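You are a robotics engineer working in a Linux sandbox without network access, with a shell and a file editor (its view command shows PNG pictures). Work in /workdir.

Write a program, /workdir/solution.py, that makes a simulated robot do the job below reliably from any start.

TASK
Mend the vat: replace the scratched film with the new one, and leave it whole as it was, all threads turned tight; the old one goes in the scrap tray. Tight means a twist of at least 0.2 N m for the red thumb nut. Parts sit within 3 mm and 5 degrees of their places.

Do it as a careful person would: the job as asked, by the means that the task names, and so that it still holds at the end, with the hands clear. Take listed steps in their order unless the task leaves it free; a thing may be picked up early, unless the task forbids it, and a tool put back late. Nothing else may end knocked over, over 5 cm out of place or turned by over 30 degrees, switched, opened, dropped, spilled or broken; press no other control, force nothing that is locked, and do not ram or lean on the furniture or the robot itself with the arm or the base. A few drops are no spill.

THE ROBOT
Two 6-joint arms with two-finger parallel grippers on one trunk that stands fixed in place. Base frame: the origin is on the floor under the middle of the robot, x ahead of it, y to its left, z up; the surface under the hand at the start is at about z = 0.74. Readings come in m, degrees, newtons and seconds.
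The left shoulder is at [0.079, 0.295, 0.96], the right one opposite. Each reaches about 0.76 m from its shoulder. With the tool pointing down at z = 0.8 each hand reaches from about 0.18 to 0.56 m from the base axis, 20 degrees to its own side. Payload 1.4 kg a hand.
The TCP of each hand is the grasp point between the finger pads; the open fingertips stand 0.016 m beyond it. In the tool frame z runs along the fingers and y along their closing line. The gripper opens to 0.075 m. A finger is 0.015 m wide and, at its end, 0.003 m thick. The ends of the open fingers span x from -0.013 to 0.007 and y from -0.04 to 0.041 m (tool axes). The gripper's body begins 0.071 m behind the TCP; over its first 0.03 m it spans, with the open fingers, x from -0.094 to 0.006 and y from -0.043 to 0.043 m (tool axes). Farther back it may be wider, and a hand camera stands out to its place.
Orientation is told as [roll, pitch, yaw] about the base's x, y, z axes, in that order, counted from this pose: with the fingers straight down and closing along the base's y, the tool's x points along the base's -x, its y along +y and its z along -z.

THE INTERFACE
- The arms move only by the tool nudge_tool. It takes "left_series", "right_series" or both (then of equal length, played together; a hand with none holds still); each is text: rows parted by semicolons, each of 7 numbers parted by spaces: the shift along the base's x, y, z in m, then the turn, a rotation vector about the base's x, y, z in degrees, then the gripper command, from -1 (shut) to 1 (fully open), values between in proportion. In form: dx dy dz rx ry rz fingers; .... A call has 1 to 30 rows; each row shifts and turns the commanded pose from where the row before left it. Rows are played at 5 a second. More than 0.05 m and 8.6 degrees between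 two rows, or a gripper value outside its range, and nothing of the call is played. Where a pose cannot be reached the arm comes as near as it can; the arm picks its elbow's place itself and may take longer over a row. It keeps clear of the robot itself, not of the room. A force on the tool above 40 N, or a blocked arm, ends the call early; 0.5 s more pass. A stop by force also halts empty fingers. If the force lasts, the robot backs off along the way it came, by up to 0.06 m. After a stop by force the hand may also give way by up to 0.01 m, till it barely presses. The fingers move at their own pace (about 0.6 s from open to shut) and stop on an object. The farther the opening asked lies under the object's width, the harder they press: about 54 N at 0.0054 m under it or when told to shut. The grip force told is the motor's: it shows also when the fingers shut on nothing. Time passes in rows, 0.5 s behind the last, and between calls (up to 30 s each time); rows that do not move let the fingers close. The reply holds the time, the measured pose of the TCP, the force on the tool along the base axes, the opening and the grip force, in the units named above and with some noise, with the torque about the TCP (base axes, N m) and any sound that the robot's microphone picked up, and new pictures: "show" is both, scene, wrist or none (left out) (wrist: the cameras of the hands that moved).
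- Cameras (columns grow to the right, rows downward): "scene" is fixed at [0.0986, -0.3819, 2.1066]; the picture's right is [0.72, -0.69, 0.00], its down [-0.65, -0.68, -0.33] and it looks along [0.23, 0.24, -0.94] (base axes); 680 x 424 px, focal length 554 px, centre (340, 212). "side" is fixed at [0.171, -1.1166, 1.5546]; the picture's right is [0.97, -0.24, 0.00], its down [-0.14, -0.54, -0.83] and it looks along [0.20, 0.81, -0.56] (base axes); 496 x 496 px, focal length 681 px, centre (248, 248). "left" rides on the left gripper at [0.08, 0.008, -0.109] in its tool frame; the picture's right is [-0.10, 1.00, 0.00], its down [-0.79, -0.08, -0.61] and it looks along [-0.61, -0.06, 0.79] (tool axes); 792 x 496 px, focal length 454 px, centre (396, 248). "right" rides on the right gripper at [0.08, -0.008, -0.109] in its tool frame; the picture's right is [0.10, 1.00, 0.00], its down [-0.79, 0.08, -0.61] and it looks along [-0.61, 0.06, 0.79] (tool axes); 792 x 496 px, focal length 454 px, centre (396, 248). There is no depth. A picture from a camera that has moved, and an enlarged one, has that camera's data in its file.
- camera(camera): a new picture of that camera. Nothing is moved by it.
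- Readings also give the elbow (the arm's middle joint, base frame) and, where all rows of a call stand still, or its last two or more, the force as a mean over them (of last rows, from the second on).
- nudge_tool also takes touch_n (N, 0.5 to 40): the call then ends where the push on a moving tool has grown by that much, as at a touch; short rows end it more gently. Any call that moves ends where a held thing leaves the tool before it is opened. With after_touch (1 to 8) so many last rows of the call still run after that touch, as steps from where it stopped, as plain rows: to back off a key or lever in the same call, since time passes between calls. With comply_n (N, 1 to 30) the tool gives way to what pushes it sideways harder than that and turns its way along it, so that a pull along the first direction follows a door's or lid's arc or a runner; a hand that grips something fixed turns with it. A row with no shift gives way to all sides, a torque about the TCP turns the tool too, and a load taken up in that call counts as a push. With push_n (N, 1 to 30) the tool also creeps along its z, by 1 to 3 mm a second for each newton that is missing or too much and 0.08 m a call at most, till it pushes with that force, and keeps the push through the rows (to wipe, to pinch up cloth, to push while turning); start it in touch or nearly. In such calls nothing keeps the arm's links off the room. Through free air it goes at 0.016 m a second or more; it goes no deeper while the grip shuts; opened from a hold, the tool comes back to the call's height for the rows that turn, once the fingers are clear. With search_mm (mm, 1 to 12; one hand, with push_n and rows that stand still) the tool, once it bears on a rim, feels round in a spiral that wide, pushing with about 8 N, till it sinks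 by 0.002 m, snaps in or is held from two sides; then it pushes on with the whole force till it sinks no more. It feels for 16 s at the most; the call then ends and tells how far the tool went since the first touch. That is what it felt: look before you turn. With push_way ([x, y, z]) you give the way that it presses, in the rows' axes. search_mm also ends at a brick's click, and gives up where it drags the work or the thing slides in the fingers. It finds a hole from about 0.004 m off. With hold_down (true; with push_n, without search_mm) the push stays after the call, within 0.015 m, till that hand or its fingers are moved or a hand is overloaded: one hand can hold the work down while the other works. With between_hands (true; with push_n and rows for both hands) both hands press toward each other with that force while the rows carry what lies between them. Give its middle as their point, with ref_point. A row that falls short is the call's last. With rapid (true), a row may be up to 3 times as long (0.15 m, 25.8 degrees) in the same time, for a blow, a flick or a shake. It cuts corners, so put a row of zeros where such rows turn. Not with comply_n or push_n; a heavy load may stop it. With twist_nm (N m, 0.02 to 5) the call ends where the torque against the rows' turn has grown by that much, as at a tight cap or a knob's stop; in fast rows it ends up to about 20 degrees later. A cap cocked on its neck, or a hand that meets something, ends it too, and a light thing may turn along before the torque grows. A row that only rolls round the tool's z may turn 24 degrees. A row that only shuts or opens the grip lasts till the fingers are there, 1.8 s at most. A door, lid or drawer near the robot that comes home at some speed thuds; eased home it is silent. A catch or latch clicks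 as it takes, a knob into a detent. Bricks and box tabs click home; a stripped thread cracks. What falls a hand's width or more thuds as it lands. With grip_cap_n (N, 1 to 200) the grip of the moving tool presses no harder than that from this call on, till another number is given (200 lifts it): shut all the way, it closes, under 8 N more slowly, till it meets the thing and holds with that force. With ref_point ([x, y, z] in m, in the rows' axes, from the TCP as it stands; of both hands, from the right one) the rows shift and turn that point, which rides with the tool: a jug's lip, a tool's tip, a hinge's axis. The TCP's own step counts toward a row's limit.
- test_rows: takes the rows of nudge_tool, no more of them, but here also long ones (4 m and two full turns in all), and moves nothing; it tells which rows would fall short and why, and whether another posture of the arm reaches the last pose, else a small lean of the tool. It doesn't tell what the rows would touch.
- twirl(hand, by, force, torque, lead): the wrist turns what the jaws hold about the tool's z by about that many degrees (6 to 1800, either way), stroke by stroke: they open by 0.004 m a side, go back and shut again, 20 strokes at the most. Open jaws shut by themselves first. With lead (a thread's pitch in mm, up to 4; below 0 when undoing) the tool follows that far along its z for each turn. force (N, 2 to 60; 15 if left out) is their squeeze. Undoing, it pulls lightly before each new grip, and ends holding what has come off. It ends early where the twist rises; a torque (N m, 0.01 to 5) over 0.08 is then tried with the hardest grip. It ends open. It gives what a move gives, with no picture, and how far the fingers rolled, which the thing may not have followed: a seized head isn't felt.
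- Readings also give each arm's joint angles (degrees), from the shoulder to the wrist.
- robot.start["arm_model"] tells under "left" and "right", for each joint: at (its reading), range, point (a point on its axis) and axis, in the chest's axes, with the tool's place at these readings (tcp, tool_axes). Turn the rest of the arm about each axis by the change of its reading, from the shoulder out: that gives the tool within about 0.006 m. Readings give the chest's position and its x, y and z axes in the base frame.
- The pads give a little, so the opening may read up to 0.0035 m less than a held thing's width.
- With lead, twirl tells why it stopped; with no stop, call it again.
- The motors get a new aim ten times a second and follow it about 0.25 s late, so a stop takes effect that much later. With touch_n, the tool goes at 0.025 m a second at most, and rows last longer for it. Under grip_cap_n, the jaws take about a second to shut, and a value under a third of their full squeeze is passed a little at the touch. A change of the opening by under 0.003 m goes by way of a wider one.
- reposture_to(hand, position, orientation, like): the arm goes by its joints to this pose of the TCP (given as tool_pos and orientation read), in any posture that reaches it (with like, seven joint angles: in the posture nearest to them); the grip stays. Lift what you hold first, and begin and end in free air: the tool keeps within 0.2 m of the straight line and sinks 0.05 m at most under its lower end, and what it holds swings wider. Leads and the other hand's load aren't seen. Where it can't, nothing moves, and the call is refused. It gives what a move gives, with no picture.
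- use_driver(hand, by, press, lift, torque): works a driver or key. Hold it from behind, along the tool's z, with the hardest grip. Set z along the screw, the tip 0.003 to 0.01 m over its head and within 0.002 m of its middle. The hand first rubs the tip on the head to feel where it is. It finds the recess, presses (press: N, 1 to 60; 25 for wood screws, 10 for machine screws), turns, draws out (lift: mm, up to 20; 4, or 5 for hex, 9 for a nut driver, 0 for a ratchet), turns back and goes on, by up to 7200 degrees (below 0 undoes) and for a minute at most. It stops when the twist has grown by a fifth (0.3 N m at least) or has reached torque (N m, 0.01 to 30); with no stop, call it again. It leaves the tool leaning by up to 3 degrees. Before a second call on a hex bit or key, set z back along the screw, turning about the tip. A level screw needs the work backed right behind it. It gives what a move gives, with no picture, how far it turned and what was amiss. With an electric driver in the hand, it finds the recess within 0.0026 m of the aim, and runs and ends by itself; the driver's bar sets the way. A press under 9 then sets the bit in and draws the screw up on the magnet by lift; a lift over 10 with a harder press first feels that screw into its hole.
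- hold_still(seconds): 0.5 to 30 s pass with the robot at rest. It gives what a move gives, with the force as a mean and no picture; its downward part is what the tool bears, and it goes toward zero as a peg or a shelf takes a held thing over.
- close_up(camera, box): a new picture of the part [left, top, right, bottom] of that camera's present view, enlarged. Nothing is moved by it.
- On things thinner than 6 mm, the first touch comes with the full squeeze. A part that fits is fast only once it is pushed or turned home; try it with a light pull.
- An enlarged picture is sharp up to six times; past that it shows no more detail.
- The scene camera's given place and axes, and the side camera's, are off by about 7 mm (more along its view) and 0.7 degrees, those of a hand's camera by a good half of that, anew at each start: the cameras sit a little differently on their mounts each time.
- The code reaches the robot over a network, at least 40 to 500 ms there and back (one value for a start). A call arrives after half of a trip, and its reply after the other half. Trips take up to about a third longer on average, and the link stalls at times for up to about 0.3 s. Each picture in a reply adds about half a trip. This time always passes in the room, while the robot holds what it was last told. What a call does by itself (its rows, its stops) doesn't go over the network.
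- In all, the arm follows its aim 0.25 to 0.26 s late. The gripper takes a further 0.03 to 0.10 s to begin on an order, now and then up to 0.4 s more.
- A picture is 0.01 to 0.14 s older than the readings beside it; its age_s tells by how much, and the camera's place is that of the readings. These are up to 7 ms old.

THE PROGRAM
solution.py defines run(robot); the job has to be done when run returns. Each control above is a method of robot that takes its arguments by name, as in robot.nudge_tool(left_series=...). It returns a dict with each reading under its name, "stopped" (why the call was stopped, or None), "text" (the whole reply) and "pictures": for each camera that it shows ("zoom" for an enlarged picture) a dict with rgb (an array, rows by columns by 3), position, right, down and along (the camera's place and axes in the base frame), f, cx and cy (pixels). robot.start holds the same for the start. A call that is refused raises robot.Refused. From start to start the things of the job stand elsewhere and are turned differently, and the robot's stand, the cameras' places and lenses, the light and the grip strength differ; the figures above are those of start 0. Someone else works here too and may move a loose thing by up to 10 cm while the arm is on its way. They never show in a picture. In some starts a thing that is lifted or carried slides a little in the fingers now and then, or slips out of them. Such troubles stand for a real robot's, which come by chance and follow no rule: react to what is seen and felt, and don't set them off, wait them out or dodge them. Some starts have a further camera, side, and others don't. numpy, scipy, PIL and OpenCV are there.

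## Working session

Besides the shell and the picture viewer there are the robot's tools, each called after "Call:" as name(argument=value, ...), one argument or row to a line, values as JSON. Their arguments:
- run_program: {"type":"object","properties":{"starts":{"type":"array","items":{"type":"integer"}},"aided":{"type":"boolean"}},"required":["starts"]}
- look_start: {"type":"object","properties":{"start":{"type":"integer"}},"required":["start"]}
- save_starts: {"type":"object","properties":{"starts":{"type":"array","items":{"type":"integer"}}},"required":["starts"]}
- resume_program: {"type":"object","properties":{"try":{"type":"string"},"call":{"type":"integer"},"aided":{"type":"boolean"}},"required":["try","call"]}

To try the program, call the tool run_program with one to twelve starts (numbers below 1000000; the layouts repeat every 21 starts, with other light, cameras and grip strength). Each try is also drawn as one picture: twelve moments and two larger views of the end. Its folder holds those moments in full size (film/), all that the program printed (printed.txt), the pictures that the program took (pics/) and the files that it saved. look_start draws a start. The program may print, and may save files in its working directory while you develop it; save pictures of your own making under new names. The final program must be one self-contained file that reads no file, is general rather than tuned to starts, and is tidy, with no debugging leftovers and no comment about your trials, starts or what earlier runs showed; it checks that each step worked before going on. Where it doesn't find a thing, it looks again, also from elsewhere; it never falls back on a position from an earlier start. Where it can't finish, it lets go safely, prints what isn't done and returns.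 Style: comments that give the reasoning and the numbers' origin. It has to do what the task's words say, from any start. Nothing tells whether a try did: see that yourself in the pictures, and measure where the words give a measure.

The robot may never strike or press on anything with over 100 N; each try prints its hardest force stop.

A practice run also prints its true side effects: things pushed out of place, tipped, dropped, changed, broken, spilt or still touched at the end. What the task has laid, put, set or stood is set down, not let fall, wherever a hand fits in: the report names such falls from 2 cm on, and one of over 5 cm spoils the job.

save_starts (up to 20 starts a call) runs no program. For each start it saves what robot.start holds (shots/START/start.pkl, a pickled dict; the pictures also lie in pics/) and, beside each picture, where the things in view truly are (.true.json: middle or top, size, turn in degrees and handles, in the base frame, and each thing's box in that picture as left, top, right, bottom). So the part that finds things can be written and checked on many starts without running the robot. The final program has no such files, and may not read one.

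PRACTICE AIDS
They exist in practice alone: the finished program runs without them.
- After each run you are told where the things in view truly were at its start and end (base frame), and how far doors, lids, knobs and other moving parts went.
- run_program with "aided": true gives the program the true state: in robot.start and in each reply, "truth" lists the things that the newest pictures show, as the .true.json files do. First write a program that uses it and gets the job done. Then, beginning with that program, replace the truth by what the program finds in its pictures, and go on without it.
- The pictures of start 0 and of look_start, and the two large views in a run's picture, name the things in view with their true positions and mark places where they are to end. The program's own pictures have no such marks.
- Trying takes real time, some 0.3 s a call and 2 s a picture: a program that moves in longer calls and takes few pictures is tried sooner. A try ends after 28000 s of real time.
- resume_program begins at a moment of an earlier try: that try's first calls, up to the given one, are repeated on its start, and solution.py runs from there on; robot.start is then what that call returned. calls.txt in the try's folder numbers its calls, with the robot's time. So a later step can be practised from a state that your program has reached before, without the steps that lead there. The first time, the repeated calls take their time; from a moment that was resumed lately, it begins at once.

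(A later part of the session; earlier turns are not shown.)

```bash
cd /workdir && cat src/f_eyes.py src/c_vision.py
```

```text
# ----------------------------------------------------------------------------
# Looking: the scene camera tells roughly where things are, the hand cameras exactly.
# ----------------------------------------------------------------------------

FOUND = 0.45     # a right pose has 0.5 to 0.85 of its edges in the picture, a wrong one about 0.3
EXPECTED = 0.27  # less will do just where a thing was thought: if it is gone, 0.2 at most show there
FAR_REACHES = (24, 15, 9, 5, 3, 2, 2)

# In a partial view, height and tilt trade off against position. So a thing that is known to
# lie flat is held to that firmly: all points of an edge err alike, and would outvote it.
FLAT = slack_of(10, 0.15, 0.04, 4)
ANY_WAY = slack_of(15, 20, 12, 10)

# Views of the vat for measuring an arm: fingertips short of it and over the table, swing, lean.
VIEWS = ((0.09, 0.145, 0, 20), (0.05, 0.10, 65, 5), (0.09, 0.11, 0, 30), (0.05, 0.10, -65, 5))


def best_of(fits):
    return max(fits, key=lambda fit: fit.merit)


def tumbles(name):
    """The ways in which a thing may have come to rest after a fall, over a spot of the table."""
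    if name in NUTS:
        ways = [turn(), turn(x=180), *(turn(z=yaw) @ turn(y=90) for yaw in range(0, 360, 30))]
        return [shift(z=NUT_RADIUS) @ way @ shift(z=-NUT_HEIGHT / 2) for way in ways]
    return [shift()] + [shift(z=0.03) @ turn(roll, pitch) for roll in (0, 15, -15, 30, -30) for pitch in (0, 13, -13)]


class Eyes:
    """Keeps the bench up to date from pictures."""

    def __init__(self, robot, bench):
        self.robot, self.bench = robot, bench
        self.first = Picture(robot.start["pictures"]["scene"])

    # --- By the scene camera

    def overview(self):
        return Picture(self.robot.camera(camera="scene")["pictures"]["scene"])

    def survey(self, *names):
        """With the arms out of the way, check where these things are, and seek those that are gone."""
        for name in names:
            withdraw(*self.bench.arms)
            if name in self.bench.places and self.confirm(name, self.bench.places[name]):
                continue
            if not any(self.confirm(name, place) for place in self.candidates(name)):
                self.seek_by_hand(name)

    def confirm(self, name, place):
        """Whether an enlarged scene picture shows a thing at about this pose."""
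        reach = SHAPES[name].half + 0.03
        pixels = self.first.pixels(apply(place, box_corners((*-reach, 0), (*reach, 0.06))))
        box = np.clip([pixels.min(0), pixels.max(0)], 0, self.first.size).astype(int)
        if (box[1] - box[0]).min() < 16:
            return False
        picture = Picture(self.robot.close_up(camera="scene", box=box.ravel().tolist())["pictures"]["zoom"])
        # The camera's distance is told only roughly, so the fit may slide along the view, and is then put back.
        slack = slack_of(15, 3 if name in NUTS else 15, 0.7, 5)
        fit = best_of(find(picture, *self.bench.scene(name, place), slack, 0.02, [yaw], keep=1)
                      for yaw in turns_of(name, 4, 4))
        middle = fit.place[:3, 3] + (0, 0, SHAPES[name].height)
        fit.place[:3, 3] += picture.on_level(picture.pixels(middle), place[2, 3] + SHAPES[name].height) - middle
        log('   dz', round((middle[2] - place[2, 3] - SHAPES[name].height) * 1000))
        log('confirm', self.robot.n, name, round(fit.merit, 2), fit.count, fit.place[:3, 3] * 1000, round(yaw_of(fit.place), 1), round(tilt_of(fit.place), 1))
        if fit.merit > FOUND:
            self.bench.note(name, slid(place, fit.place))
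        return fit.merit > FOUND

    def candidates(self, name):
        """The three likeliest poses of a thing that lies flat anywhere on the table."""
        picture, places = self.overview(), self.bench.places
        yaw = yaw_of(places.get(name, places.get("base", turn(z=-90))))
        scene, group = self.without_twin(name, lying(0.45, 0.05, yaw))
        fits = [refine(picture, moved(scene, group, place), group, slack_of(15, 0.1, 0.1, 8), (7, 4, 2, 2))
                for place in search(picture, scene, group, 0.45, turns_of(name, 90), 10)]
        found = [levelled(fit.place) for fit in sorted(fits, key=lambda fit: -fit.merit)]
        return [place for i, place in enumerate(found) if all(apart(place, better) > 0.015 for better in found[:i])][:3]

    def without_twin(self, name, place):
        """A scene for seeking a thing, in which what could be taken for it is masked out."""
        company = self.bench.company(name)
        with self.bench.supposing(name, place):
            twins = [other for other in self.bench.places if other not in company
                     and (other.split()[-1] == name.split()[-1] or (name in NUTS and other == "tray"))]
            return [(SHAPES[part], self.bench.places[part]) for part in company + twins], list(range(len(company)))

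    # --- By the hands' cameras

    def look_at(self, arm, place, short, height, swing, lean):
        """A picture of a place from about this view, as far as reach and clutter allow."""
        for share, nearer in itertools.product((1, 0.5), (0, 0.02, -0.02, 0.04, -0.04, 0.07, -0.07, 0.1, 0.15, 0.2)):
            spot = (lying(*place[:2, 3], arm.bearing(place)) @ shift(-nearer) @ turn(z=share * swing)
                    @ tool_at((-short, 0, height), 0, lean))
            if (self.bench.allows(arm, [spot], OPEN, np.zeros((0, 3)))
                    and arm.can_follow(arm.route(shift(-8 * MM) @ spot, 25))):
                arm.travel(spot, OPEN)
                return arm.look()
        raise Trouble(f"the {arm.side} hand gets no view of {place[:2, 3].round(2)}")

    def glance(self, name):
        """Measure a thing with the nearer hand's camera. Gives the picture."""
        place = self.bench.places[name]
        arm, other = sorted(self.bench.arms, key=lambda arm: arm.distance(place))
        other.withdraw()
        picture = self.look_at(arm, place, 0.12, 0.16, 0, 10)
        self.see(picture, name)
        return picture

    def seek_by_hand(self, name):
        """Look for a thing where it was last, where the scene camera suggests, and then all over the table."""
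        last = self.bench.places.get(name)
        spots = self.candidates(name)
        if last is not None:
            spots = [spot for spot in spots[:1] if apart(spot, last) < 0.1] + [levelled(last)] + spots
        spots += [lying(x, y, yaw_of(spots[0])) for x in (0.3, 0.45, 0.6) for y in (0.4, 0.2, 0, -0.2, -0.4)]
        for spot in spots:
            arm, other = sorted(self.bench.arms, key=lambda arm: abs(arm.distance(spot) - 0.4))
            other.withdraw()
            with contextlib.suppress(Trouble):
                self.bench.note(name, self.inspect(arm, name, spot))
                return
        raise Trouble(f"the {name} is nowhere to be seen")

    def inspect(self, arm, name, spot):
        """Find a thing that lies any way up near a spot: roughly from high up, then from two sides."""
        def tumbled(picture, around, distance, most):
            fits = [find(picture, *self.without_twin(name, levelled(around) @ way), ANY_WAY, distance,
                         turns_of(name, most), keep=2) for way in tumbles(name)]
            return sorted((fit for fit in fits if -0.02 < lowest(name, fit.place) - TABLE < 0.08),
                          key=lambda fit: -fit.merit * min(1, fit.count / 150))

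        rough = tumbled(self.look_at(arm, spot, 0.04, 0.19, 0, 5), spot, 0.12, 60)
        log('rough', self.robot.n, name, [(round(f.merit, 2), f.count, (f.place[:3, 3] * 1000).round(), round(tilt_of(f.place))) for f in rough[:1]])
        if not rough or rough[0].merit < EXPECTED:
            raise Lost(name)
        pictures = [self.look_at(arm, rough[0].place, 0.03, 0.1 if name in NUTS else 0.15, swing, 8) for swing in (35, -35)]
        pairs = [(fit, refine(second, *self.bench.scene(name, fit.place), 4 * fit.spread + slack_of(1, 1, 0.3, 0.3)))
                 for first, second in (pictures, pictures[::-1]) for fit in tumbled(first, rough[0].place, 0.04, 10)[:5]]
        fit = best_of([Fit(spot)] + [Fit(then.place, (fit.support + then.support) / 2, (fit.count + then.count) / 2)
                                     for fit, then in pairs])
        log('inspect', self.robot.n, name, round(fit.merit, 2), fit.count, fit.place[:3, 3] * 1000, round(yaw_of(fit.place)), round(tilt_of(fit.place)))
        snap(pictures[1], *self.bench.scene(name, fit.place), fit.place, self.robot.n, 'inspect ' + name)
        if fit.merit < FOUND:
            raise Lost(name)
        if tilt_of(fit.place) > (12 if name in NUTS else 1.5):
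            return fit.place
        return levelled(fit.place, None if fit.place[2, 3] < TABLE + 3 * MM else fit.place[2, 3])

    def see(self, picture, name):
        """Measure a thing in a hand camera's picture. Tells how far it was from where it was thought."""
        name = self.bench.company(name)[0]
        place = self.bench.places[name]
        flat = tilt_of(place) < 0.1
        scene, group = self.bench.scene(name, place)
        slack = FLAT if flat else slack_of(5, 1, 0.5, 3)
        fit = best_of([refine(picture, scene, group, slack, FAR_REACHES[1:]), find(picture, scene, group, slack, 0.025, keep=2)])
        if fit.merit < FOUND:  # perhaps the arm errs by more than usual here
            loose = refine(picture, moved(scene, group, fit.place), group, slack_of(5, 3, 0.7, 2), FAR_REACHES[1:])
            log('   loose', round(fit.merit, 2), round(loose.merit, 2), difference(loose.place, fit.place) * U6)
            fit = loose if loose.merit > max(FOUND, fit.merit + 0.15) else fit
        log('see', self.robot.n, name, round(fit.merit, 2), fit.count, difference(fit.place, place) * U6)
        snap(picture, scene, group, fit.place, self.robot.n, name)
        if fit.merit < (EXPECTED if apart(fit.place, place) < 8 * MM else FOUND):
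            raise Lost(name)
        self.bench.note(name, slid(place, fit.place) if flat else fit.place)
        return apart(fit.place, place)

    def see_part(self, picture, name, place, slack):
        """Measure one part of the stack by itself."""
        with self.bench.apart_from_stack(name):
            scene, group = self.bench.scene(name, place)
        fit = best_of(refine(picture, scene, group, slack, FAR_REACHES[first:]) for first in (0, 3))
        log('part', self.robot.n, name, round(fit.merit, 2), fit.count, as_step(inverse(place) @ fit.place) * U6)
        snap(picture, scene, group, fit.place, self.robot.n, name + ' part')
        if fit.merit < EXPECTED:
            raise Lost(name)
        return fit.place

    def see_load(self, arm):
        """Measure how the carried thing sits in the fingers, as it may have slid. Gives the picture."""
        picture = arm.look()

        def fitted(load, slack, reaches):
            return refine(picture, *self.bench.scene(arm.held, arm.place @ load), slack, reaches)

        slack = slack_of(2, 0.5, 0.2, 0.1) if arm.held in NUTS else slack_of(3, 1, 2, 1.5)
        kept = best_of(fitted(arm.load, slack, FAR_REACHES[first:]) for first in (1, 3))
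        slipped = best_of(fitted(shift(along) @ turn(y=swing) @ arm.load, slack_of(4, 3, 5, 1.5), FAR_REACHES)
                          for along in (0, 7 * MM, -7 * MM) for swing in (0, 7, -7, 16, -16))
        fit = slipped if slipped.merit > max(FOUND, kept.merit + 0.1) else kept
        log('load', self.robot.n, arm.held, round(kept.merit, 2), round(slipped.merit, 2), fit.count, as_step(inverse(arm.place @ arm.load) @ fit.place) * U6)
        snap(picture, *self.bench.scene(arm.held, arm.place @ arm.load), fit.place, self.robot.n, arm.held + ' load')
        if fit.merit > EXPECTED:
            arm.load = inverse(arm.place) @ fit.place
        self.bench.note(arm.held, arm.place @ arm.load)
        return picture

    def calibrate(self, arm, level):
        """Fit an arm's errors so that the vat stays put in views from several sides, and lies
        where the scene camera has it. Level says that it is known to stand flat on the table."""
        self.survey("base")
        vat, views = levelled(self.bench.places["base"]), []
        for view in VIEWS:
            picture = self.look_at(arm, vat, *view)
            arm.measure_mount(picture)
            # At first the arm may err by centimetres in height and by degrees in tilt.
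            doubts = [] if views else [shift(z=0.02), shift(z=-0.02), turn(x=6), turn(x=-6), turn(y=6), turn(y=-6)]
            fit = best_of(find(picture, *self.bench.scene("base", vat @ doubt), slack_of(20, 20, 6, 6), 0.07, (-6, 0, 6))
                          for doubt in (shift(), *doubts))
            log('view', self.robot.n, round(fit.merit, 2), fit.count, difference(fit.place, vat) * U6)
            snap(picture, *self.bench.scene("base", vat), fit.place, self.robot.n, 'view')
            if fit.merit < FOUND:
                raise Trouble("the vat is not where it was")
            views.append((arm.angles, inverse(picture.place) @ fit.place))
            misfit = arm.fit_errors([(angles, arm.mount @ seen) for angles, seen in views], vat,
                                    scatter(1, 0.2, 0.1, 0.4) if level else scatter(1, 4, 3, 0.4))
        seen = arm.place @ arm.mount @ views[-1][1]
        log('calib', arm.side, round(misfit, 1), 'tilt', round(tilt_of(seen), 1), arm.errors[:12] / DEG, arm.errors[12:18] * U6, arm.errors[18:] * 1000)
        self.survey("base")
        if misfit > 3 or apart(self.bench.places["base"], vat) > 5 * MM:
            raise Trouble("the vat moved while it was being measured")
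        # With one end up on a frame the vat would tilt by 2.4 degrees at least.
        self.bench.note("base", levelled(seen) if tilt_of(seen) < 1.5 else seen)


# ----------------------------------------------------------------------------
# Vision. A scene is a list of (shape, pose) from the bottom up, which is the order
# in which things cover each other for a camera above them.
# ----------------------------------------------------------------------------

class Camera:
    """A pinhole camera whose pose has the picture's right, down and view as its axes."""

    def __init__(self, place, focal, centre, size):
        self.place, self.focal, self.centre, self.size = place, focal, np.asarray(centre, float), size

    def pixels(self, points):
        local = apply(inverse(self.place), points)
        return local[..., :2] / np.maximum(local[..., 2:], MM) * self.focal + self.centre

    def on_level(self, pixels, z):
        """Where the rays through these pixels meet the level z."""
        flat = (np.asarray(pixels, float) - self.centre) / self.focal
        rays = np.concatenate([flat, np.ones_like(flat[..., :1])], -1) @ self.place[:3, :3].T
        return self.place[:3, 3] + rays * (z - self.place[2, 3]) / rays[..., 2:]

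    def draw(self, scene, scale=1):
        """A picture of the scene in which a pixel holds 8 * (number in the scene) + look."""
        canvas = np.zeros((self.size[1] * scale, self.size[0] * scale), np.uint8)
        to_camera, near = inverse(self.place), 10 * MM
        for number, (shape, place) in enumerate(scene, 1):
            for corners, look in shape.seen_pieces(apply(inverse(place), self.place[:3, 3])):
                local = apply(to_camera @ place, corners)
                front, behind = local[local[:, 2] > near], local[local[:, 2] <= near]
                if not len(front):
                    continue
                cuts = [a + (b - a) * (near - a[2]) / (b[2] - a[2]) for a in front for b in behind]
                local = np.vstack([front, *cuts])
                outline = (local[:, :2] / local[:, 2:] * self.focal + self.centre + 0.5) * scale - 0.5
                hull = cv2.convexHull(np.round(outline * 8).astype(np.int32))
                cv2.fillConvexPoly(canvas, hull, 8 * number + look, shift=3)
        return canvas

    def from_above(self, middle, half, grain):
        """The camera turned to look straight down on a square round a point."""
        eye = self.place[:3, 3]
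        side = int(2 * half / grain) | 1
        centre = side // 2 + np.array([eye[0] - middle[0], middle[1] - eye[1]]) / grain
        return Camera(pose(np.diag([1.0, -1.0, -1.0]), eye), (eye[2] - middle[2]) / grain, centre, (side, side))


class Picture(Camera):
    """A picture, with how much each pixel resembles each look."""

    WOOD = np.array([5.07, 4.91, 4.58], np.float32)  # log(colour + 8) of the table in neutral light

    def __init__(self, data):
        height, width = data["rgb"].shape[:2]
        place = from_axes(data["right"], data["down"], data["along"], data["position"])
        super().__init__(place, float(data["f"]), (data["cx"] - 0.5, data["cy"] - 0.5), (width, height))
        self.colour = cv2.GaussianBlur(np.asarray(data["rgb"], np.float32), (0, 0), 0.7)
        logs = np.log(self.colour + 8)
        # The table serves as a grey card against the camera's brightness and colour cast.
        sparse = logs[::4, ::4].reshape(-1, 3)
        red, green, blue = sparse.T
        wood = (blue - red < -0.33) & (abs(red - green - 0.2) < 0.14) & (green > 4.35)
        if wood.mean() > 0.03:
            logs += self.WOOD - np.median(sparse[wood], 0)
        red, green, blue = np.moveaxis(logs, 2, 0)
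        is_blue = ramp(blue - red, 0.1, 0.5)
        is_red = ramp(red - green - 0.6 * abs(green - blue), 0.12, 0.42)  # by hue, which glare leaves as it is
        is_dark = ramp(self.WOOD[0] - red, 0.1, 0.9) * (1 - is_blue)
        is_steel = (ramp(blue - red, -0.42, -0.15) * ramp(blue - self.WOOD[2], -0.4, 0)
                    + ramp(blue - self.WOOD[2], -0.1, 0.7)) / 2 * (1 - is_blue)
        self.looks = np.dstack([is_dark, is_blue, is_red, is_steel])
        # Shade or glare may hide a look, yet across an edge the dark side stays the darker, the blue one the bluer.
        self.tones = self.looks.copy()
        self.tones[..., :2] += 0.7 * np.dstack([-red, blue - red])
        self.wood = ((abs(blue - red + 0.55) < 0.22) & (abs(red - green - 0.18) < 0.11)
                     & (red > self.WOOD[0] - 0.55))

    def covers(self, pixels, border=2):
        return ((pixels >= border) & (pixels <= np.subtract(self.size, 1 + border))).all(-1)


def sample(image, pixels, how=cv2.INTER_LINEAR):
    grid = pixels.astype(np.float32).reshape(len(pixels), -1, 2)
    values = cv2.remap(image, grid, None, how, borderMode=cv2.BORDER_REPLICATE)
    return values.reshape(pixels.shape[:-1] + image.shape[2:])


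class Fit:
    """A pose found in a picture. Support is the share of the expected edges that are
    there; spread is the covariance of a step in the thing's own axes."""

    def __init__(self, place, support=0.0, count=0, spread=None):
        self.place, self.support, self.count = place, support, count
        self.spread = np.eye(6) if spread is None else spread

    @property
    def merit(self):
        return self.support * self.count / (self.count + 30)


def moved(scene, group, place):
    """The scene with a group of its things moved as one, the first of them to a pose."""
    motion = place @ inverse(scene[group[0]][1])
    return [(shape, motion @ old if index in group else old) for index, (shape, old) in enumerate(scene)]


def expected_edges(picture, scene, group):
    """Edge points of the group that should show: places, pixels, normals, looks on both sides."""
    labels = picture.draw(scene, 2)
    found = []
    for index in group:
        shape, place = scene[index]
        edges = shape.seen_edges(apply(inverse(place), picture.place[:3, 3]))
        points = apply(place, edges[:, :3])
        pixels = picture.pixels(points)
        along = picture.pixels(apply(place, edges[:, :3] + 0.1 * MM * edges[:, 3:])) - pixels
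        normals = along[:, ::-1] * (-1, 1) / (norm(along, axis=1, keepdims=True) + 1e-9)
        beside = pixels[:, None] + np.array([-2.2, -1.0, 1.0, 2.2])[:, None] * normals[:, None]
        owners, looks = np.divmod(sample(labels, beside * 2 + 0.5, cv2.INTER_NEAREST), 8)
        # A border belongs to the upper of the two things that meet there.
        usable = ((owners[:, 1:3].max(1) == index + 1) & (looks != UNSURE).all(1) & picture.covers(pixels, 4)
                  & (looks[:, 0] == looks[:, 1]) & (looks[:, 2] == looks[:, 3]) & looks.any(1))
        found.append((points[usable], pixels[usable], normals[usable], looks[usable, 1:3]))
    above = labels // 8 > max(group) + 1
    return [np.concatenate(column) for column in zip(*found)] + [above.astype(np.uint8)]


def edge_candidates(picture, pixels, normals, looks, covered, reach):
    """Along each normal: the offsets of colour steps, and how well each suits the two looks."""
    offsets = np.arange(-reach - 2, reach + 2.1, 0.5)
    across = pixels[:, None] + offsets[:, None] * normals[:, None]
    band = across[:, :, None] + np.array([-1.5, 0, 1.5])[:, None] * (normals[:, ::-1] * (1, -1))[:, None, None]
    colour = sample(picture.colour, band).mean(2)
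    change = colour[:, 2:] - colour[:, :-2]
    slope = norm(change, axis=2)
    before, here, after = slope[:, 2:-4], slope[:, 3:-3], slope[:, 4:-2]
    hidden = sample(covered, across * 2 + 0.5, cv2.INTER_NEAREST) > 0
    peaks = (here > before) & (here >= after) & picture.covers(across[:, 4:-4]) & ~hidden[:, 8:] & ~hidden[:, :-8]
    exact = offsets[4:-4] + peaks * 0.25 * (before - after) / np.minimum(before - 2 * here + after, -1e-6)
    sharp = ramp(norm(change / (colour[:, 1:-1] + 25), axis=2)[:, 3:-3], 0.025, 0.11)
    wanted = np.eye(5)[looks[:, 1], 1:] - np.eye(5)[looks[:, 0], 1:]
    likeness = (sample(picture.tones, band).mean(2) * wanted[:, None]).sum(2)
    suits = ramp(likeness[:, 8:] - likeness[:, :-8], 0.05, 0.35)
    if reach <= 2:  # close by, any step counts by half at a crease, and at steel, which may mirror any colour
        suits = np.maximum(suits, 0.5 * ((looks[:, 0] == looks[:, 1]) | (looks == STEEL).any(1))[:, None])
    return exact, peaks * sharp * suits


def refine(picture, scene, group, slack, reaches=(12, 7, 4, 2, 2)):
    """Move a group of things till their edges lie on the picture's. Slack is the covariance
    of a step, in the first thing's axes, from where the scene has them."""
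    place = prior = scene[group[0]][1]
    stiffness = np.linalg.inv(slack)
    for reach in reaches:
        points, pixels, normals, looks, covered = expected_edges(picture, moved(scene, group, place), group)
        telling = looks[:, 0] != looks[:, 1]
        if telling.sum() < 8:
            return Fit(place)
        offsets, strength = edge_candidates(picture, pixels, normals, looks, covered, reach)
        own = apply(inverse(place), points)
        rows = np.arange(len(own))
        for width in np.maximum(reach * np.array([0.7, 0.6, 0.5, 0.4]), 0.8):
            in_camera = inverse(picture.place) @ place
            local = apply(in_camera, own)
            gone = ((picture.pixels(apply(place, own)) - pixels) * normals).sum(1)
            weights = strength * np.exp(-0.5 * ((offsets - gone[:, None]) / width) ** 2)
            best = weights.argmax(1)
            misses, weights = offsets[rows, best] - gone, weights[rows, best]
            pull = np.c_[normals, -(normals * local[:, :2]).sum(1) / local[:, 2]] * picture.focal / local[:, 2:]
            pull = pull @ in_camera[:3, :3]
            slopes = np.c_[pull, np.cross(own, pull)]
            weighted = slopes.T * weights / (2 * width) ** 2
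            spread = np.linalg.inv(weighted @ slopes + stiffness)
            place = place @ stepped(spread @ (weighted @ misses + stiffness @ as_step(inverse(place) @ prior)))
    return Fit(place, weights[telling].mean(), telling.sum(), spread)


def search(picture, scene, group, distance, turns, keep=3):
    """Likely poses of a group within some distance and turns of where the scene has it.
    The picture is redrawn as seen from above, where a shift on the table is a plain shift."""
    grain = 2 * MM
    place = scene[group[0]][1]
    things = [scene[index] for index in group]
    corners = np.vstack([apply(at, solid) for shape, at in things for solid, _ in shape.solids])
    middle = np.r_[place[:2, 3], corners[:, 2].mean()]
    size = norm(corners - middle, axis=1).max() + np.ptp(corners[:, 2])
    plan = picture.from_above(middle, size + distance, grain)
    grid = np.dstack(np.meshgrid(*map(np.arange, plan.size)))
    pixels = picture.pixels(plan.on_level(grid, middle[2]))
    covered = cv2.dilate(picture.draw(scene[max(group) + 1:]), np.ones((7, 7)))
    clear = (picture.covers(pixels) & (sample(covered, pixels, cv2.INTER_NEAREST) == 0)).astype(np.float32)
    looks = sample(picture.looks, pixels) * clear[..., None]
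    around = cv2.GaussianBlur(looks, (0, 0), 6) / (cv2.GaussianBlur(clear, (0, 0), 6)[..., None] + 1e-3)
    contrast = (looks - around) * clear[..., None]
    stencil = picture.from_above(middle, size, grain)
    found = []
    for angle in turns:
        turned = advanced(place, np.array([0, 0, 0, 0, 0, angle * DEG]))
        drawn = stencil.draw(moved(things, range(len(things)), turned)) % 8
        scores = cv2.matchTemplate(contrast, np.eye(8, dtype=np.float32)[drawn, 1:5], cv2.TM_CCORR)
        for _ in range(2):
            _, score, _, (column, row) = cv2.minMaxLoc(scores)
            cv2.circle(scores, (column, row), 6, float(scores.min()), -1)
            half = len(scores) // 2
            found.append((score, shift((column - half) * grain, (half - row) * grain) @ turned))
    return [candidate for _, candidate in sorted(found, key=lambda item: -item[0])[:keep]]


def scatter(across, up, tilt, yaw):
    """The usual size of a step, from mm and degrees."""
    return np.array([across * MM, across * MM, up * MM, tilt * DEG, tilt * DEG, yaw * DEG])


def slack_of(*sizes):
    return np.diag(scatter(*sizes) ** 2)


def find(picture, scene, group, slack, distance, turns=(0,), keep=3):
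    fits = [refine(picture, moved(scene, group, place), group, slack)
            for place in search(picture, scene, group, distance, turns, keep)]
    return max(fits, key=lambda fit: fit.merit)
```

```bash
cd /workdir && cat src/a_geom.py src/b_shapes.py
```

```text
import contextlib
import functools
import itertools

import cv2
import numpy as np
from scipy.spatial.transform import Rotation

# ----------------------------------------------------------------------------
# Poses are 4 x 4 matrices; lengths are metres, named angles degrees.
# ----------------------------------------------------------------------------

MM = 0.001
DEG = np.pi / 180
norm = np.linalg.norm


def pose(axes=None, at=(0, 0, 0)):
    matrix = np.eye(4)
    if axes is not None:
        matrix[:3, :3] = axes
    matrix[:3, 3] = at
    return matrix


def shift(x=0.0, y=0.0, z=0.0):
    return pose(at=(x, y, z))


def turn(x=0.0, y=0.0, z=0.0):
    return stepped(np.array([0, 0, 0, x, y, z]) * DEG)


def stepped(step):
    """The pose made by a shift and a rotation vector (six numbers)."""
    return pose(cv2.Rodrigues(np.asarray(step[3:], float))[0], step[:3])


def rotation_vector(axes):
    return cv2.Rodrigues(np.ascontiguousarray(axes[:3, :3]))[0].ravel()


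def as_step(matrix):
    return np.r_[matrix[:3, 3], rotation_vector(matrix)]


def inverse(matrix):
    return pose(matrix[:3, :3].T, -matrix[:3, :3].T @ matrix[:3, 3])


def difference(goal, start):
    """Shift and rotation vector from one pose to another, in base axes."""
    return np.r_[goal[:3, 3] - start[:3, 3], rotation_vector(goal[:3, :3] @ start[:3, :3].T)]


def advanced(start, step):
    """The counterpart of difference()."""
    return pose(stepped(step)[:3, :3] @ start[:3, :3], start[:3, 3] + step[:3])


def apply(matrix, points):
    return np.asarray(points, float) @ matrix[:3, :3].T + matrix[:3, 3]


def from_axes(x_axis, y_axis, z_axis, at):
    return pose(Rotation.from_matrix(np.c_[x_axis, y_axis, z_axis]).as_matrix(), at)


def yaw_of(matrix):
    return np.arctan2(matrix[1, 0], matrix[0, 0]) / DEG


def tilt_of(matrix):
    return np.arccos(np.clip(matrix[2, 2], -1, 1)) / DEG


def lying(x, y, yaw=0.0, z=None):
    """A level pose, on the table unless a height is given."""
    return shift(x, y, TABLE if z is None else z) @ turn(z=yaw)


def levelled(matrix, z=None):
    return lying(matrix[0, 3], matrix[1, 3], yaw_of(matrix), z)


def slid(matrix, goal):
    """A pose moved level to where another one is, keeping its own height and tilt."""
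    return advanced(matrix, difference(goal, matrix) * (1, 1, 0, 0, 0, 1))


def raised(matrix, z):
    """A pose moved straight up to a height, unless it is higher already."""
    return shift(z=max(0.0, z - matrix[2, 3])) @ matrix


def apart(first, second):
    """The level distance between two poses."""
    return norm(first[:2, 3] - second[:2, 3])


def line(start, goal, stride, swing=7.0):
    """Poses from one to another, at most a stride and a swing (degrees) apart."""
    step = difference(goal, start)
    count = int(np.ceil(max(norm(step[:3]) / stride, norm(step[3:]) / (swing * DEG), 1e-6)))
    return [advanced(start, step * (number + 1) / count) for number in range(count)]


def lines(start, goals, stride, swing=7.0):
    return [place for ends in zip([start, *goals], goals) for place in line(*ends, stride, swing)]


def wrapped(angle, period=360.0):
    return (angle + period / 2) % period - period / 2


def ramp(value, low, high):
    return np.clip((value - low) / (high - low), 0, 1)


# ----------------------------------------------------------------------------
# Shapes. Sizes are measured in enlarged pictures. A part's origin is the middle
# of its underside, its x runs through both holes.
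# ----------------------------------------------------------------------------

TABLE = 0.74
HALF_LENGTH, HALF_WIDTH, BAR = 84.8 * MM, 59.8 * MM, 11.6 * MM
TAB_END, TAB_HALF = 117.8 * MM, 13.7 * MM
STUD_X, STUD_RADIUS, STUD_TOP, HOLE_RADIUS = 102 * MM, 3 * MM, 67 * MM, 4 * MM
PLATE, WALL, WALL_TAB, WALL_BAR, BEVEL = 10 * MM, 28 * MM, 8 * MM, 9.7 * MM, 2 * MM
NUT_RADIUS, NUT_HEIGHT, NUT_COLLAR = 13.25 * MM, 15 * MM, 4 * MM
TRAY_HALF, TRAY_HEIGHT, TRAY_FLOOR, TRAY_CORNER = (140 * MM, 85 * MM), 25 * MM, 4 * MM, 10 * MM
TIP = 15 * MM   # the fingertips stand this far beyond the TCP
PITCH = 1 * MM  # the studs are M6
THREAD = 6.0    # turns from where a nut catches to where it is tight

# How a surface looks. The sides of steel mirror the table, so they count as PLAIN
# like the wood; nothing is concluded from edges that border on UNSURE.
PLAIN, DARK, BLUE, RED, STEEL, UNSURE = range(6)


def rectangle(half_x, half_y):
    return np.array([(half_x, half_y), (-half_x, half_y), (-half_x, -half_y), (half_x, -half_y)])


def circle(radius, x=0.0, corners=20):
    angle = np.arange(corners) * 2 * np.pi / corners
    return np.c_[x + radius * np.cos(angle), radius * np.sin(angle)]


def at_height(outline, *heights):
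    return np.vstack([np.c_[outline, np.full(len(outline), z)] for z in heights])


def box_corners(low, high):
    return np.array(list(itertools.product(*zip(low, high))))


class Shape:
    """What is needed to draw a thing and to find its edges in a picture."""

    def __init__(self, height, width=0.0):
        self.height = height
        self.width = width             # where the fingers take it
        self.solids = []               # (corners of a convex piece, look), in drawing order
        self.faces = []                # (corners, look, 1 or -1): these show from above or from below only
        self.boxes = []                # (low, high): where the thing hides its own edges
        self.rounds = []               # (x, radius, bottom, top) of upright cylinders
        self.edges = np.zeros((0, 6))  # points along the edges, with their directions

    def add_line(self, corners, closed=False, spacing=2.5 * MM):
        corners = np.asarray(corners, float)
        ends = np.roll(corners, -1, 0) if closed else corners[1:]
        for start, end in zip(corners, ends):
            self.edges = np.vstack([self.edges, edge_points(start, end, spacing)])

    def add_cylinder(self, x, radius, bottom, top, look, corners=20):
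        self.solids.append((at_height(circle(radius, x), bottom, top), look))
        self.rounds.append((x, radius, bottom, top))
        self.add_line(at_height(circle(radius, x, corners), top), closed=True)

    @property
    def half(self):
        return self.edges[:, :2].max(0)

    def seen_pieces(self, eye):
        return self.solids + [(corners, look) for corners, look, up in self.faces if up * (eye[2] - corners[0, 2]) > 0]

    def seen_edges(self, eye):
        """The edge points that the thing itself leaves in sight of an eye."""
        points = [self.edges]
        for x, radius, bottom, top in self.rounds:
            bearing = np.arctan2(eye[1], eye[0] - x)
            spread = np.arccos(min(1.0, radius / np.hypot(eye[0] - x, eye[1])))
            for angle in (bearing - spread, bearing + spread):
                side = [(x + radius * np.cos(angle), radius * np.sin(angle))]
                points.append(edge_points(*at_height(side, bottom, top), 1.5 * MM))
        points = np.vstack(points)
        if not self.boxes:
            return points
        low, high = np.array(self.boxes).transpose(1, 0, 2)
        ray = (eye - points[:, :3] + 1e-9)[:, None]
        first = (low + 0.2 * MM - points[:, None, :3]) / ray
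        second = (high - 0.2 * MM - points[:, None, :3]) / ray
        enters, leaves = np.minimum(first, second).max(2), np.maximum(first, second).min(2)
        return points[~(leaves > np.maximum(enters, 0)).any(1)]


def edge_points(start, end, spacing):
    length = norm(end - start)
    count = max(1, int(length / spacing))
    share = (np.arange(count)[:, None] + 0.5) / count
    return np.c_[start + share * (end - start), np.tile((end - start) / length, (count, 1))]


def frame_shape(height, tab, bar, side, top, bevel=0.0, sheet=False):
    """A rectangular frame with a holed tab at either end."""
    shape = Shape(height, bar)
    a, b = HALF_LENGTH, HALF_WIDTH
    quarter = np.array([(TAB_END, TAB_HALF), (a, TAB_HALF), (a, b)])
    half = np.vstack([quarter, quarter[::-1] * (-1, 1)])
    shape.add_line(at_height(np.vstack([half, -half]), height), closed=True)
    shape.add_line(at_height(rectangle(a, b), 0), closed=True)
    for widened, z in sorted({(0.0, 0.0), (0.0, height - bevel), (bevel, height)}):
        shape.add_line(at_height(rectangle(a - bar + widened, b - bar + widened), z), closed=True)
    if sheet:
        shape.solids.append((at_height(rectangle(a, b), 0), PLAIN))
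    tops = []
    for sign in (1, -1):
        mirror = np.array([sign, sign, 1])
        ear = np.array([(a, TAB_HALF), (TAB_END, TAB_HALF), (TAB_END, -TAB_HALF), (a, -TAB_HALF)])
        shape.add_line(at_height(ear * sign, height - tab))
        for corner, bottom in (((a, b), 0), ((a, -b), 0), (ear[1], height - tab), (ear[2], height - tab)):
            shape.add_line(at_height([corner], bottom, height) * mirror)
        for low, high, inset in (((-a, b - bar, 0), (a, b, height), (0, bevel, 0)),
                                 ((a - bar, -b, 0), (a, b, height), (bevel, 0, 0)),
                                 ((a - MM, -TAB_HALF, height - tab), (TAB_END, TAB_HALF, height), (0, 0, 0))):
            narrow = box_corners(np.add(low, inset), high) * mirror
            wide = box_corners(low, np.subtract(high, (0, 0, sum(inset)))) * mirror
            shape.solids.append((np.vstack([narrow, wide]), side))
            shape.boxes += [(corners.min(0), corners.max(0)) for corners in (narrow, wide)]
            tops.append((narrow[1::2], top))
        hole = at_height(circle(HOLE_RADIUS, sign * STUD_X), height)
        tops.append((hole, side))
        shape.add_line(hole, closed=True)
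    shape.solids += tops
    return shape


def nut_shape():
    """A head on a narrow collar. The dark bore tells which way up it is."""
    shape = Shape(NUT_HEIGHT, 2 * NUT_RADIUS)
    for radius, bottom, top in ((NUT_RADIUS / 2, 0, NUT_COLLAR), (NUT_RADIUS, NUT_COLLAR, NUT_HEIGHT)):
        corners = int(radius / (0.11 * MM))
        shape.add_cylinder(0, radius, bottom, top, RED, corners)
        shape.add_line(at_height(circle(radius, 0, corners), bottom), closed=True)
        shape.boxes.append(((-0.7 * radius, -0.7 * radius, bottom), (0.7 * radius, 0.7 * radius, top)))
    for z, up in ((0, -1), (NUT_HEIGHT, 1)):
        bore = at_height(circle(STUD_RADIUS, 0, 40), z)
        shape.faces.append((bore, DARK, up))
        shape.add_line(bore, closed=True)
    return shape


@functools.cache
def studs_shape(covered):
    """What stands out of the two studs above a stack of this height."""
    shape = Shape(STUD_TOP)
    for sign in (1, -1):
        shape.add_cylinder(sign * STUD_X, STUD_RADIUS, covered, STUD_TOP, UNSURE)
    return shape


def tray_shape():
    shape = Shape(TRAY_HEIGHT)
    arcs = circle(TRAY_CORNER, 0, 16)[np.add.outer([0, 4, 8, 12], range(5)) % 16]
    outline = (rectangle(*np.subtract(TRAY_HALF, TRAY_CORNER))[:, None] + arcs).reshape(-1, 2)
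    shape.solids.append((at_height(outline, 0, TRAY_HEIGHT), RED))
    for z in (0, TRAY_HEIGHT):
        shape.add_line(at_height(outline, z), closed=True)
    half = np.subtract(TRAY_HALF, 3 * MM)
    shape.boxes.append(((*-half, 0), (*half, TRAY_HEIGHT)))
    return shape


# A finger's cross sections in the tool frame, from the tip back, in mm:
# z, x of the edge that faces the camera, x of the sloping edge, inner face, outer face.
FINGER = np.array([(15, 6.3, -4.5, 0, 2.6), (1, 6.5, -17.1, 0, 5.1), (-12.1, 6.6, -29, 0.8, 7.5),
                   (-49.9, 6.6, -63.3, 3.2, 23.4), (-59, 6.6, -70, 3.2, 23.7)]) * MM


def hand_shape(opening):
    """The fingers and the gripper's body, in the tool frame."""
    shape = Shape(0)
    for sign in (1, -1):
        cuts = np.array([[(x, sign * (opening / 2 + y), z) for x in (front, back) for y in (inner, outer)]
                         for z, front, back, inner, outer in FINGER])
        shape.solids += [(np.vstack(pair), DARK) for pair in zip(cuts, cuts[1:])]
        shape.add_line(cuts[:-1, 1], spacing=MM)
        shape.add_line(cuts[:-1, 2], spacing=MM)
        shape.add_line(cuts[0, [1, 0, 2]], spacing=0.4 * MM)
    reach = opening / 2 + 0.026
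    shape.solids.append((box_corners((-0.094, -reach, -0.1), (0.008, reach, -0.058)), UNSURE))
    shape.solids.append((box_corners((-0.094, -0.046, -0.1), (0.008, 0.046, -0.068)), UNSURE))
    return shape


def hand_touches(points, opening):
    """Whether any of these points (tool frame) lies in the fingers or near the rest of the hand."""
    x, y, z = points[:, 0], abs(points[:, 1]), points[:, 2]
    front, back, inner, outer = (np.interp(-z, -FINGER[:, 0], FINGER[:, column]) for column in (1, 2, 3, 4))
    gap = 2 * MM
    fingers = ((-0.06 < z) & (z < TIP) & (back - gap < x) & (x < front + gap)
               & (inner - gap < y - opening / 2) & (y - opening / 2 < outer + gap))
    body = (-0.13 < z) & (z < -0.053) & (-0.1 < x) & (x < 0.012) & (y < 0.05)
    camera = (-0.15 < z) & (z < -0.088) & (0 < x) & (x < 0.108) & (y < 0.038)
    wrist = (-0.22 < z) & (z < -0.13) & (-0.11 < x) & (x < 0.02) & (y < 0.065)
    return bool((fingers | body | camera | wrist).any())


SHAPES = {
    "base": frame_shape(PLATE, PLATE, BAR, DARK, DARK),
    "old film": frame_shape(PLATE, PLATE, BAR, PLAIN, STEEL, sheet=True),  # worn milky
    "new film": frame_shape(PLATE, PLATE, BAR, PLAIN, STEEL),
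    "ring": frame_shape(PLATE, PLATE, BAR, BLUE, BLUE),
    "wall": frame_shape(WALL, WALL_TAB, WALL_BAR, DARK, DARK, BEVEL),
    "left nut": nut_shape(),
    "right nut": nut_shape(),
    "tray": tray_shape(),
}
NUTS = ("left nut", "right nut")
WEIGHTS = {"base": 2.1, "old film": 1.3, "new film": 1.3, "ring": 0.9, "wall": 2.15, **dict.fromkeys(NUTS, 0.1)}  # N

# Where each part sits on the base, whose x points to the robot's right.
SEATS = {
    "base": shift(),
    "old film": shift(z=PLATE),
    "new film": shift(z=PLATE),
    "ring": shift(z=2 * PLATE),
    "wall": shift(z=3 * PLATE),
    "left nut": shift(-STUD_X, 0, 3 * PLATE + WALL),
    "right nut": shift(STUD_X, 0, 3 * PLATE + WALL),
}
```

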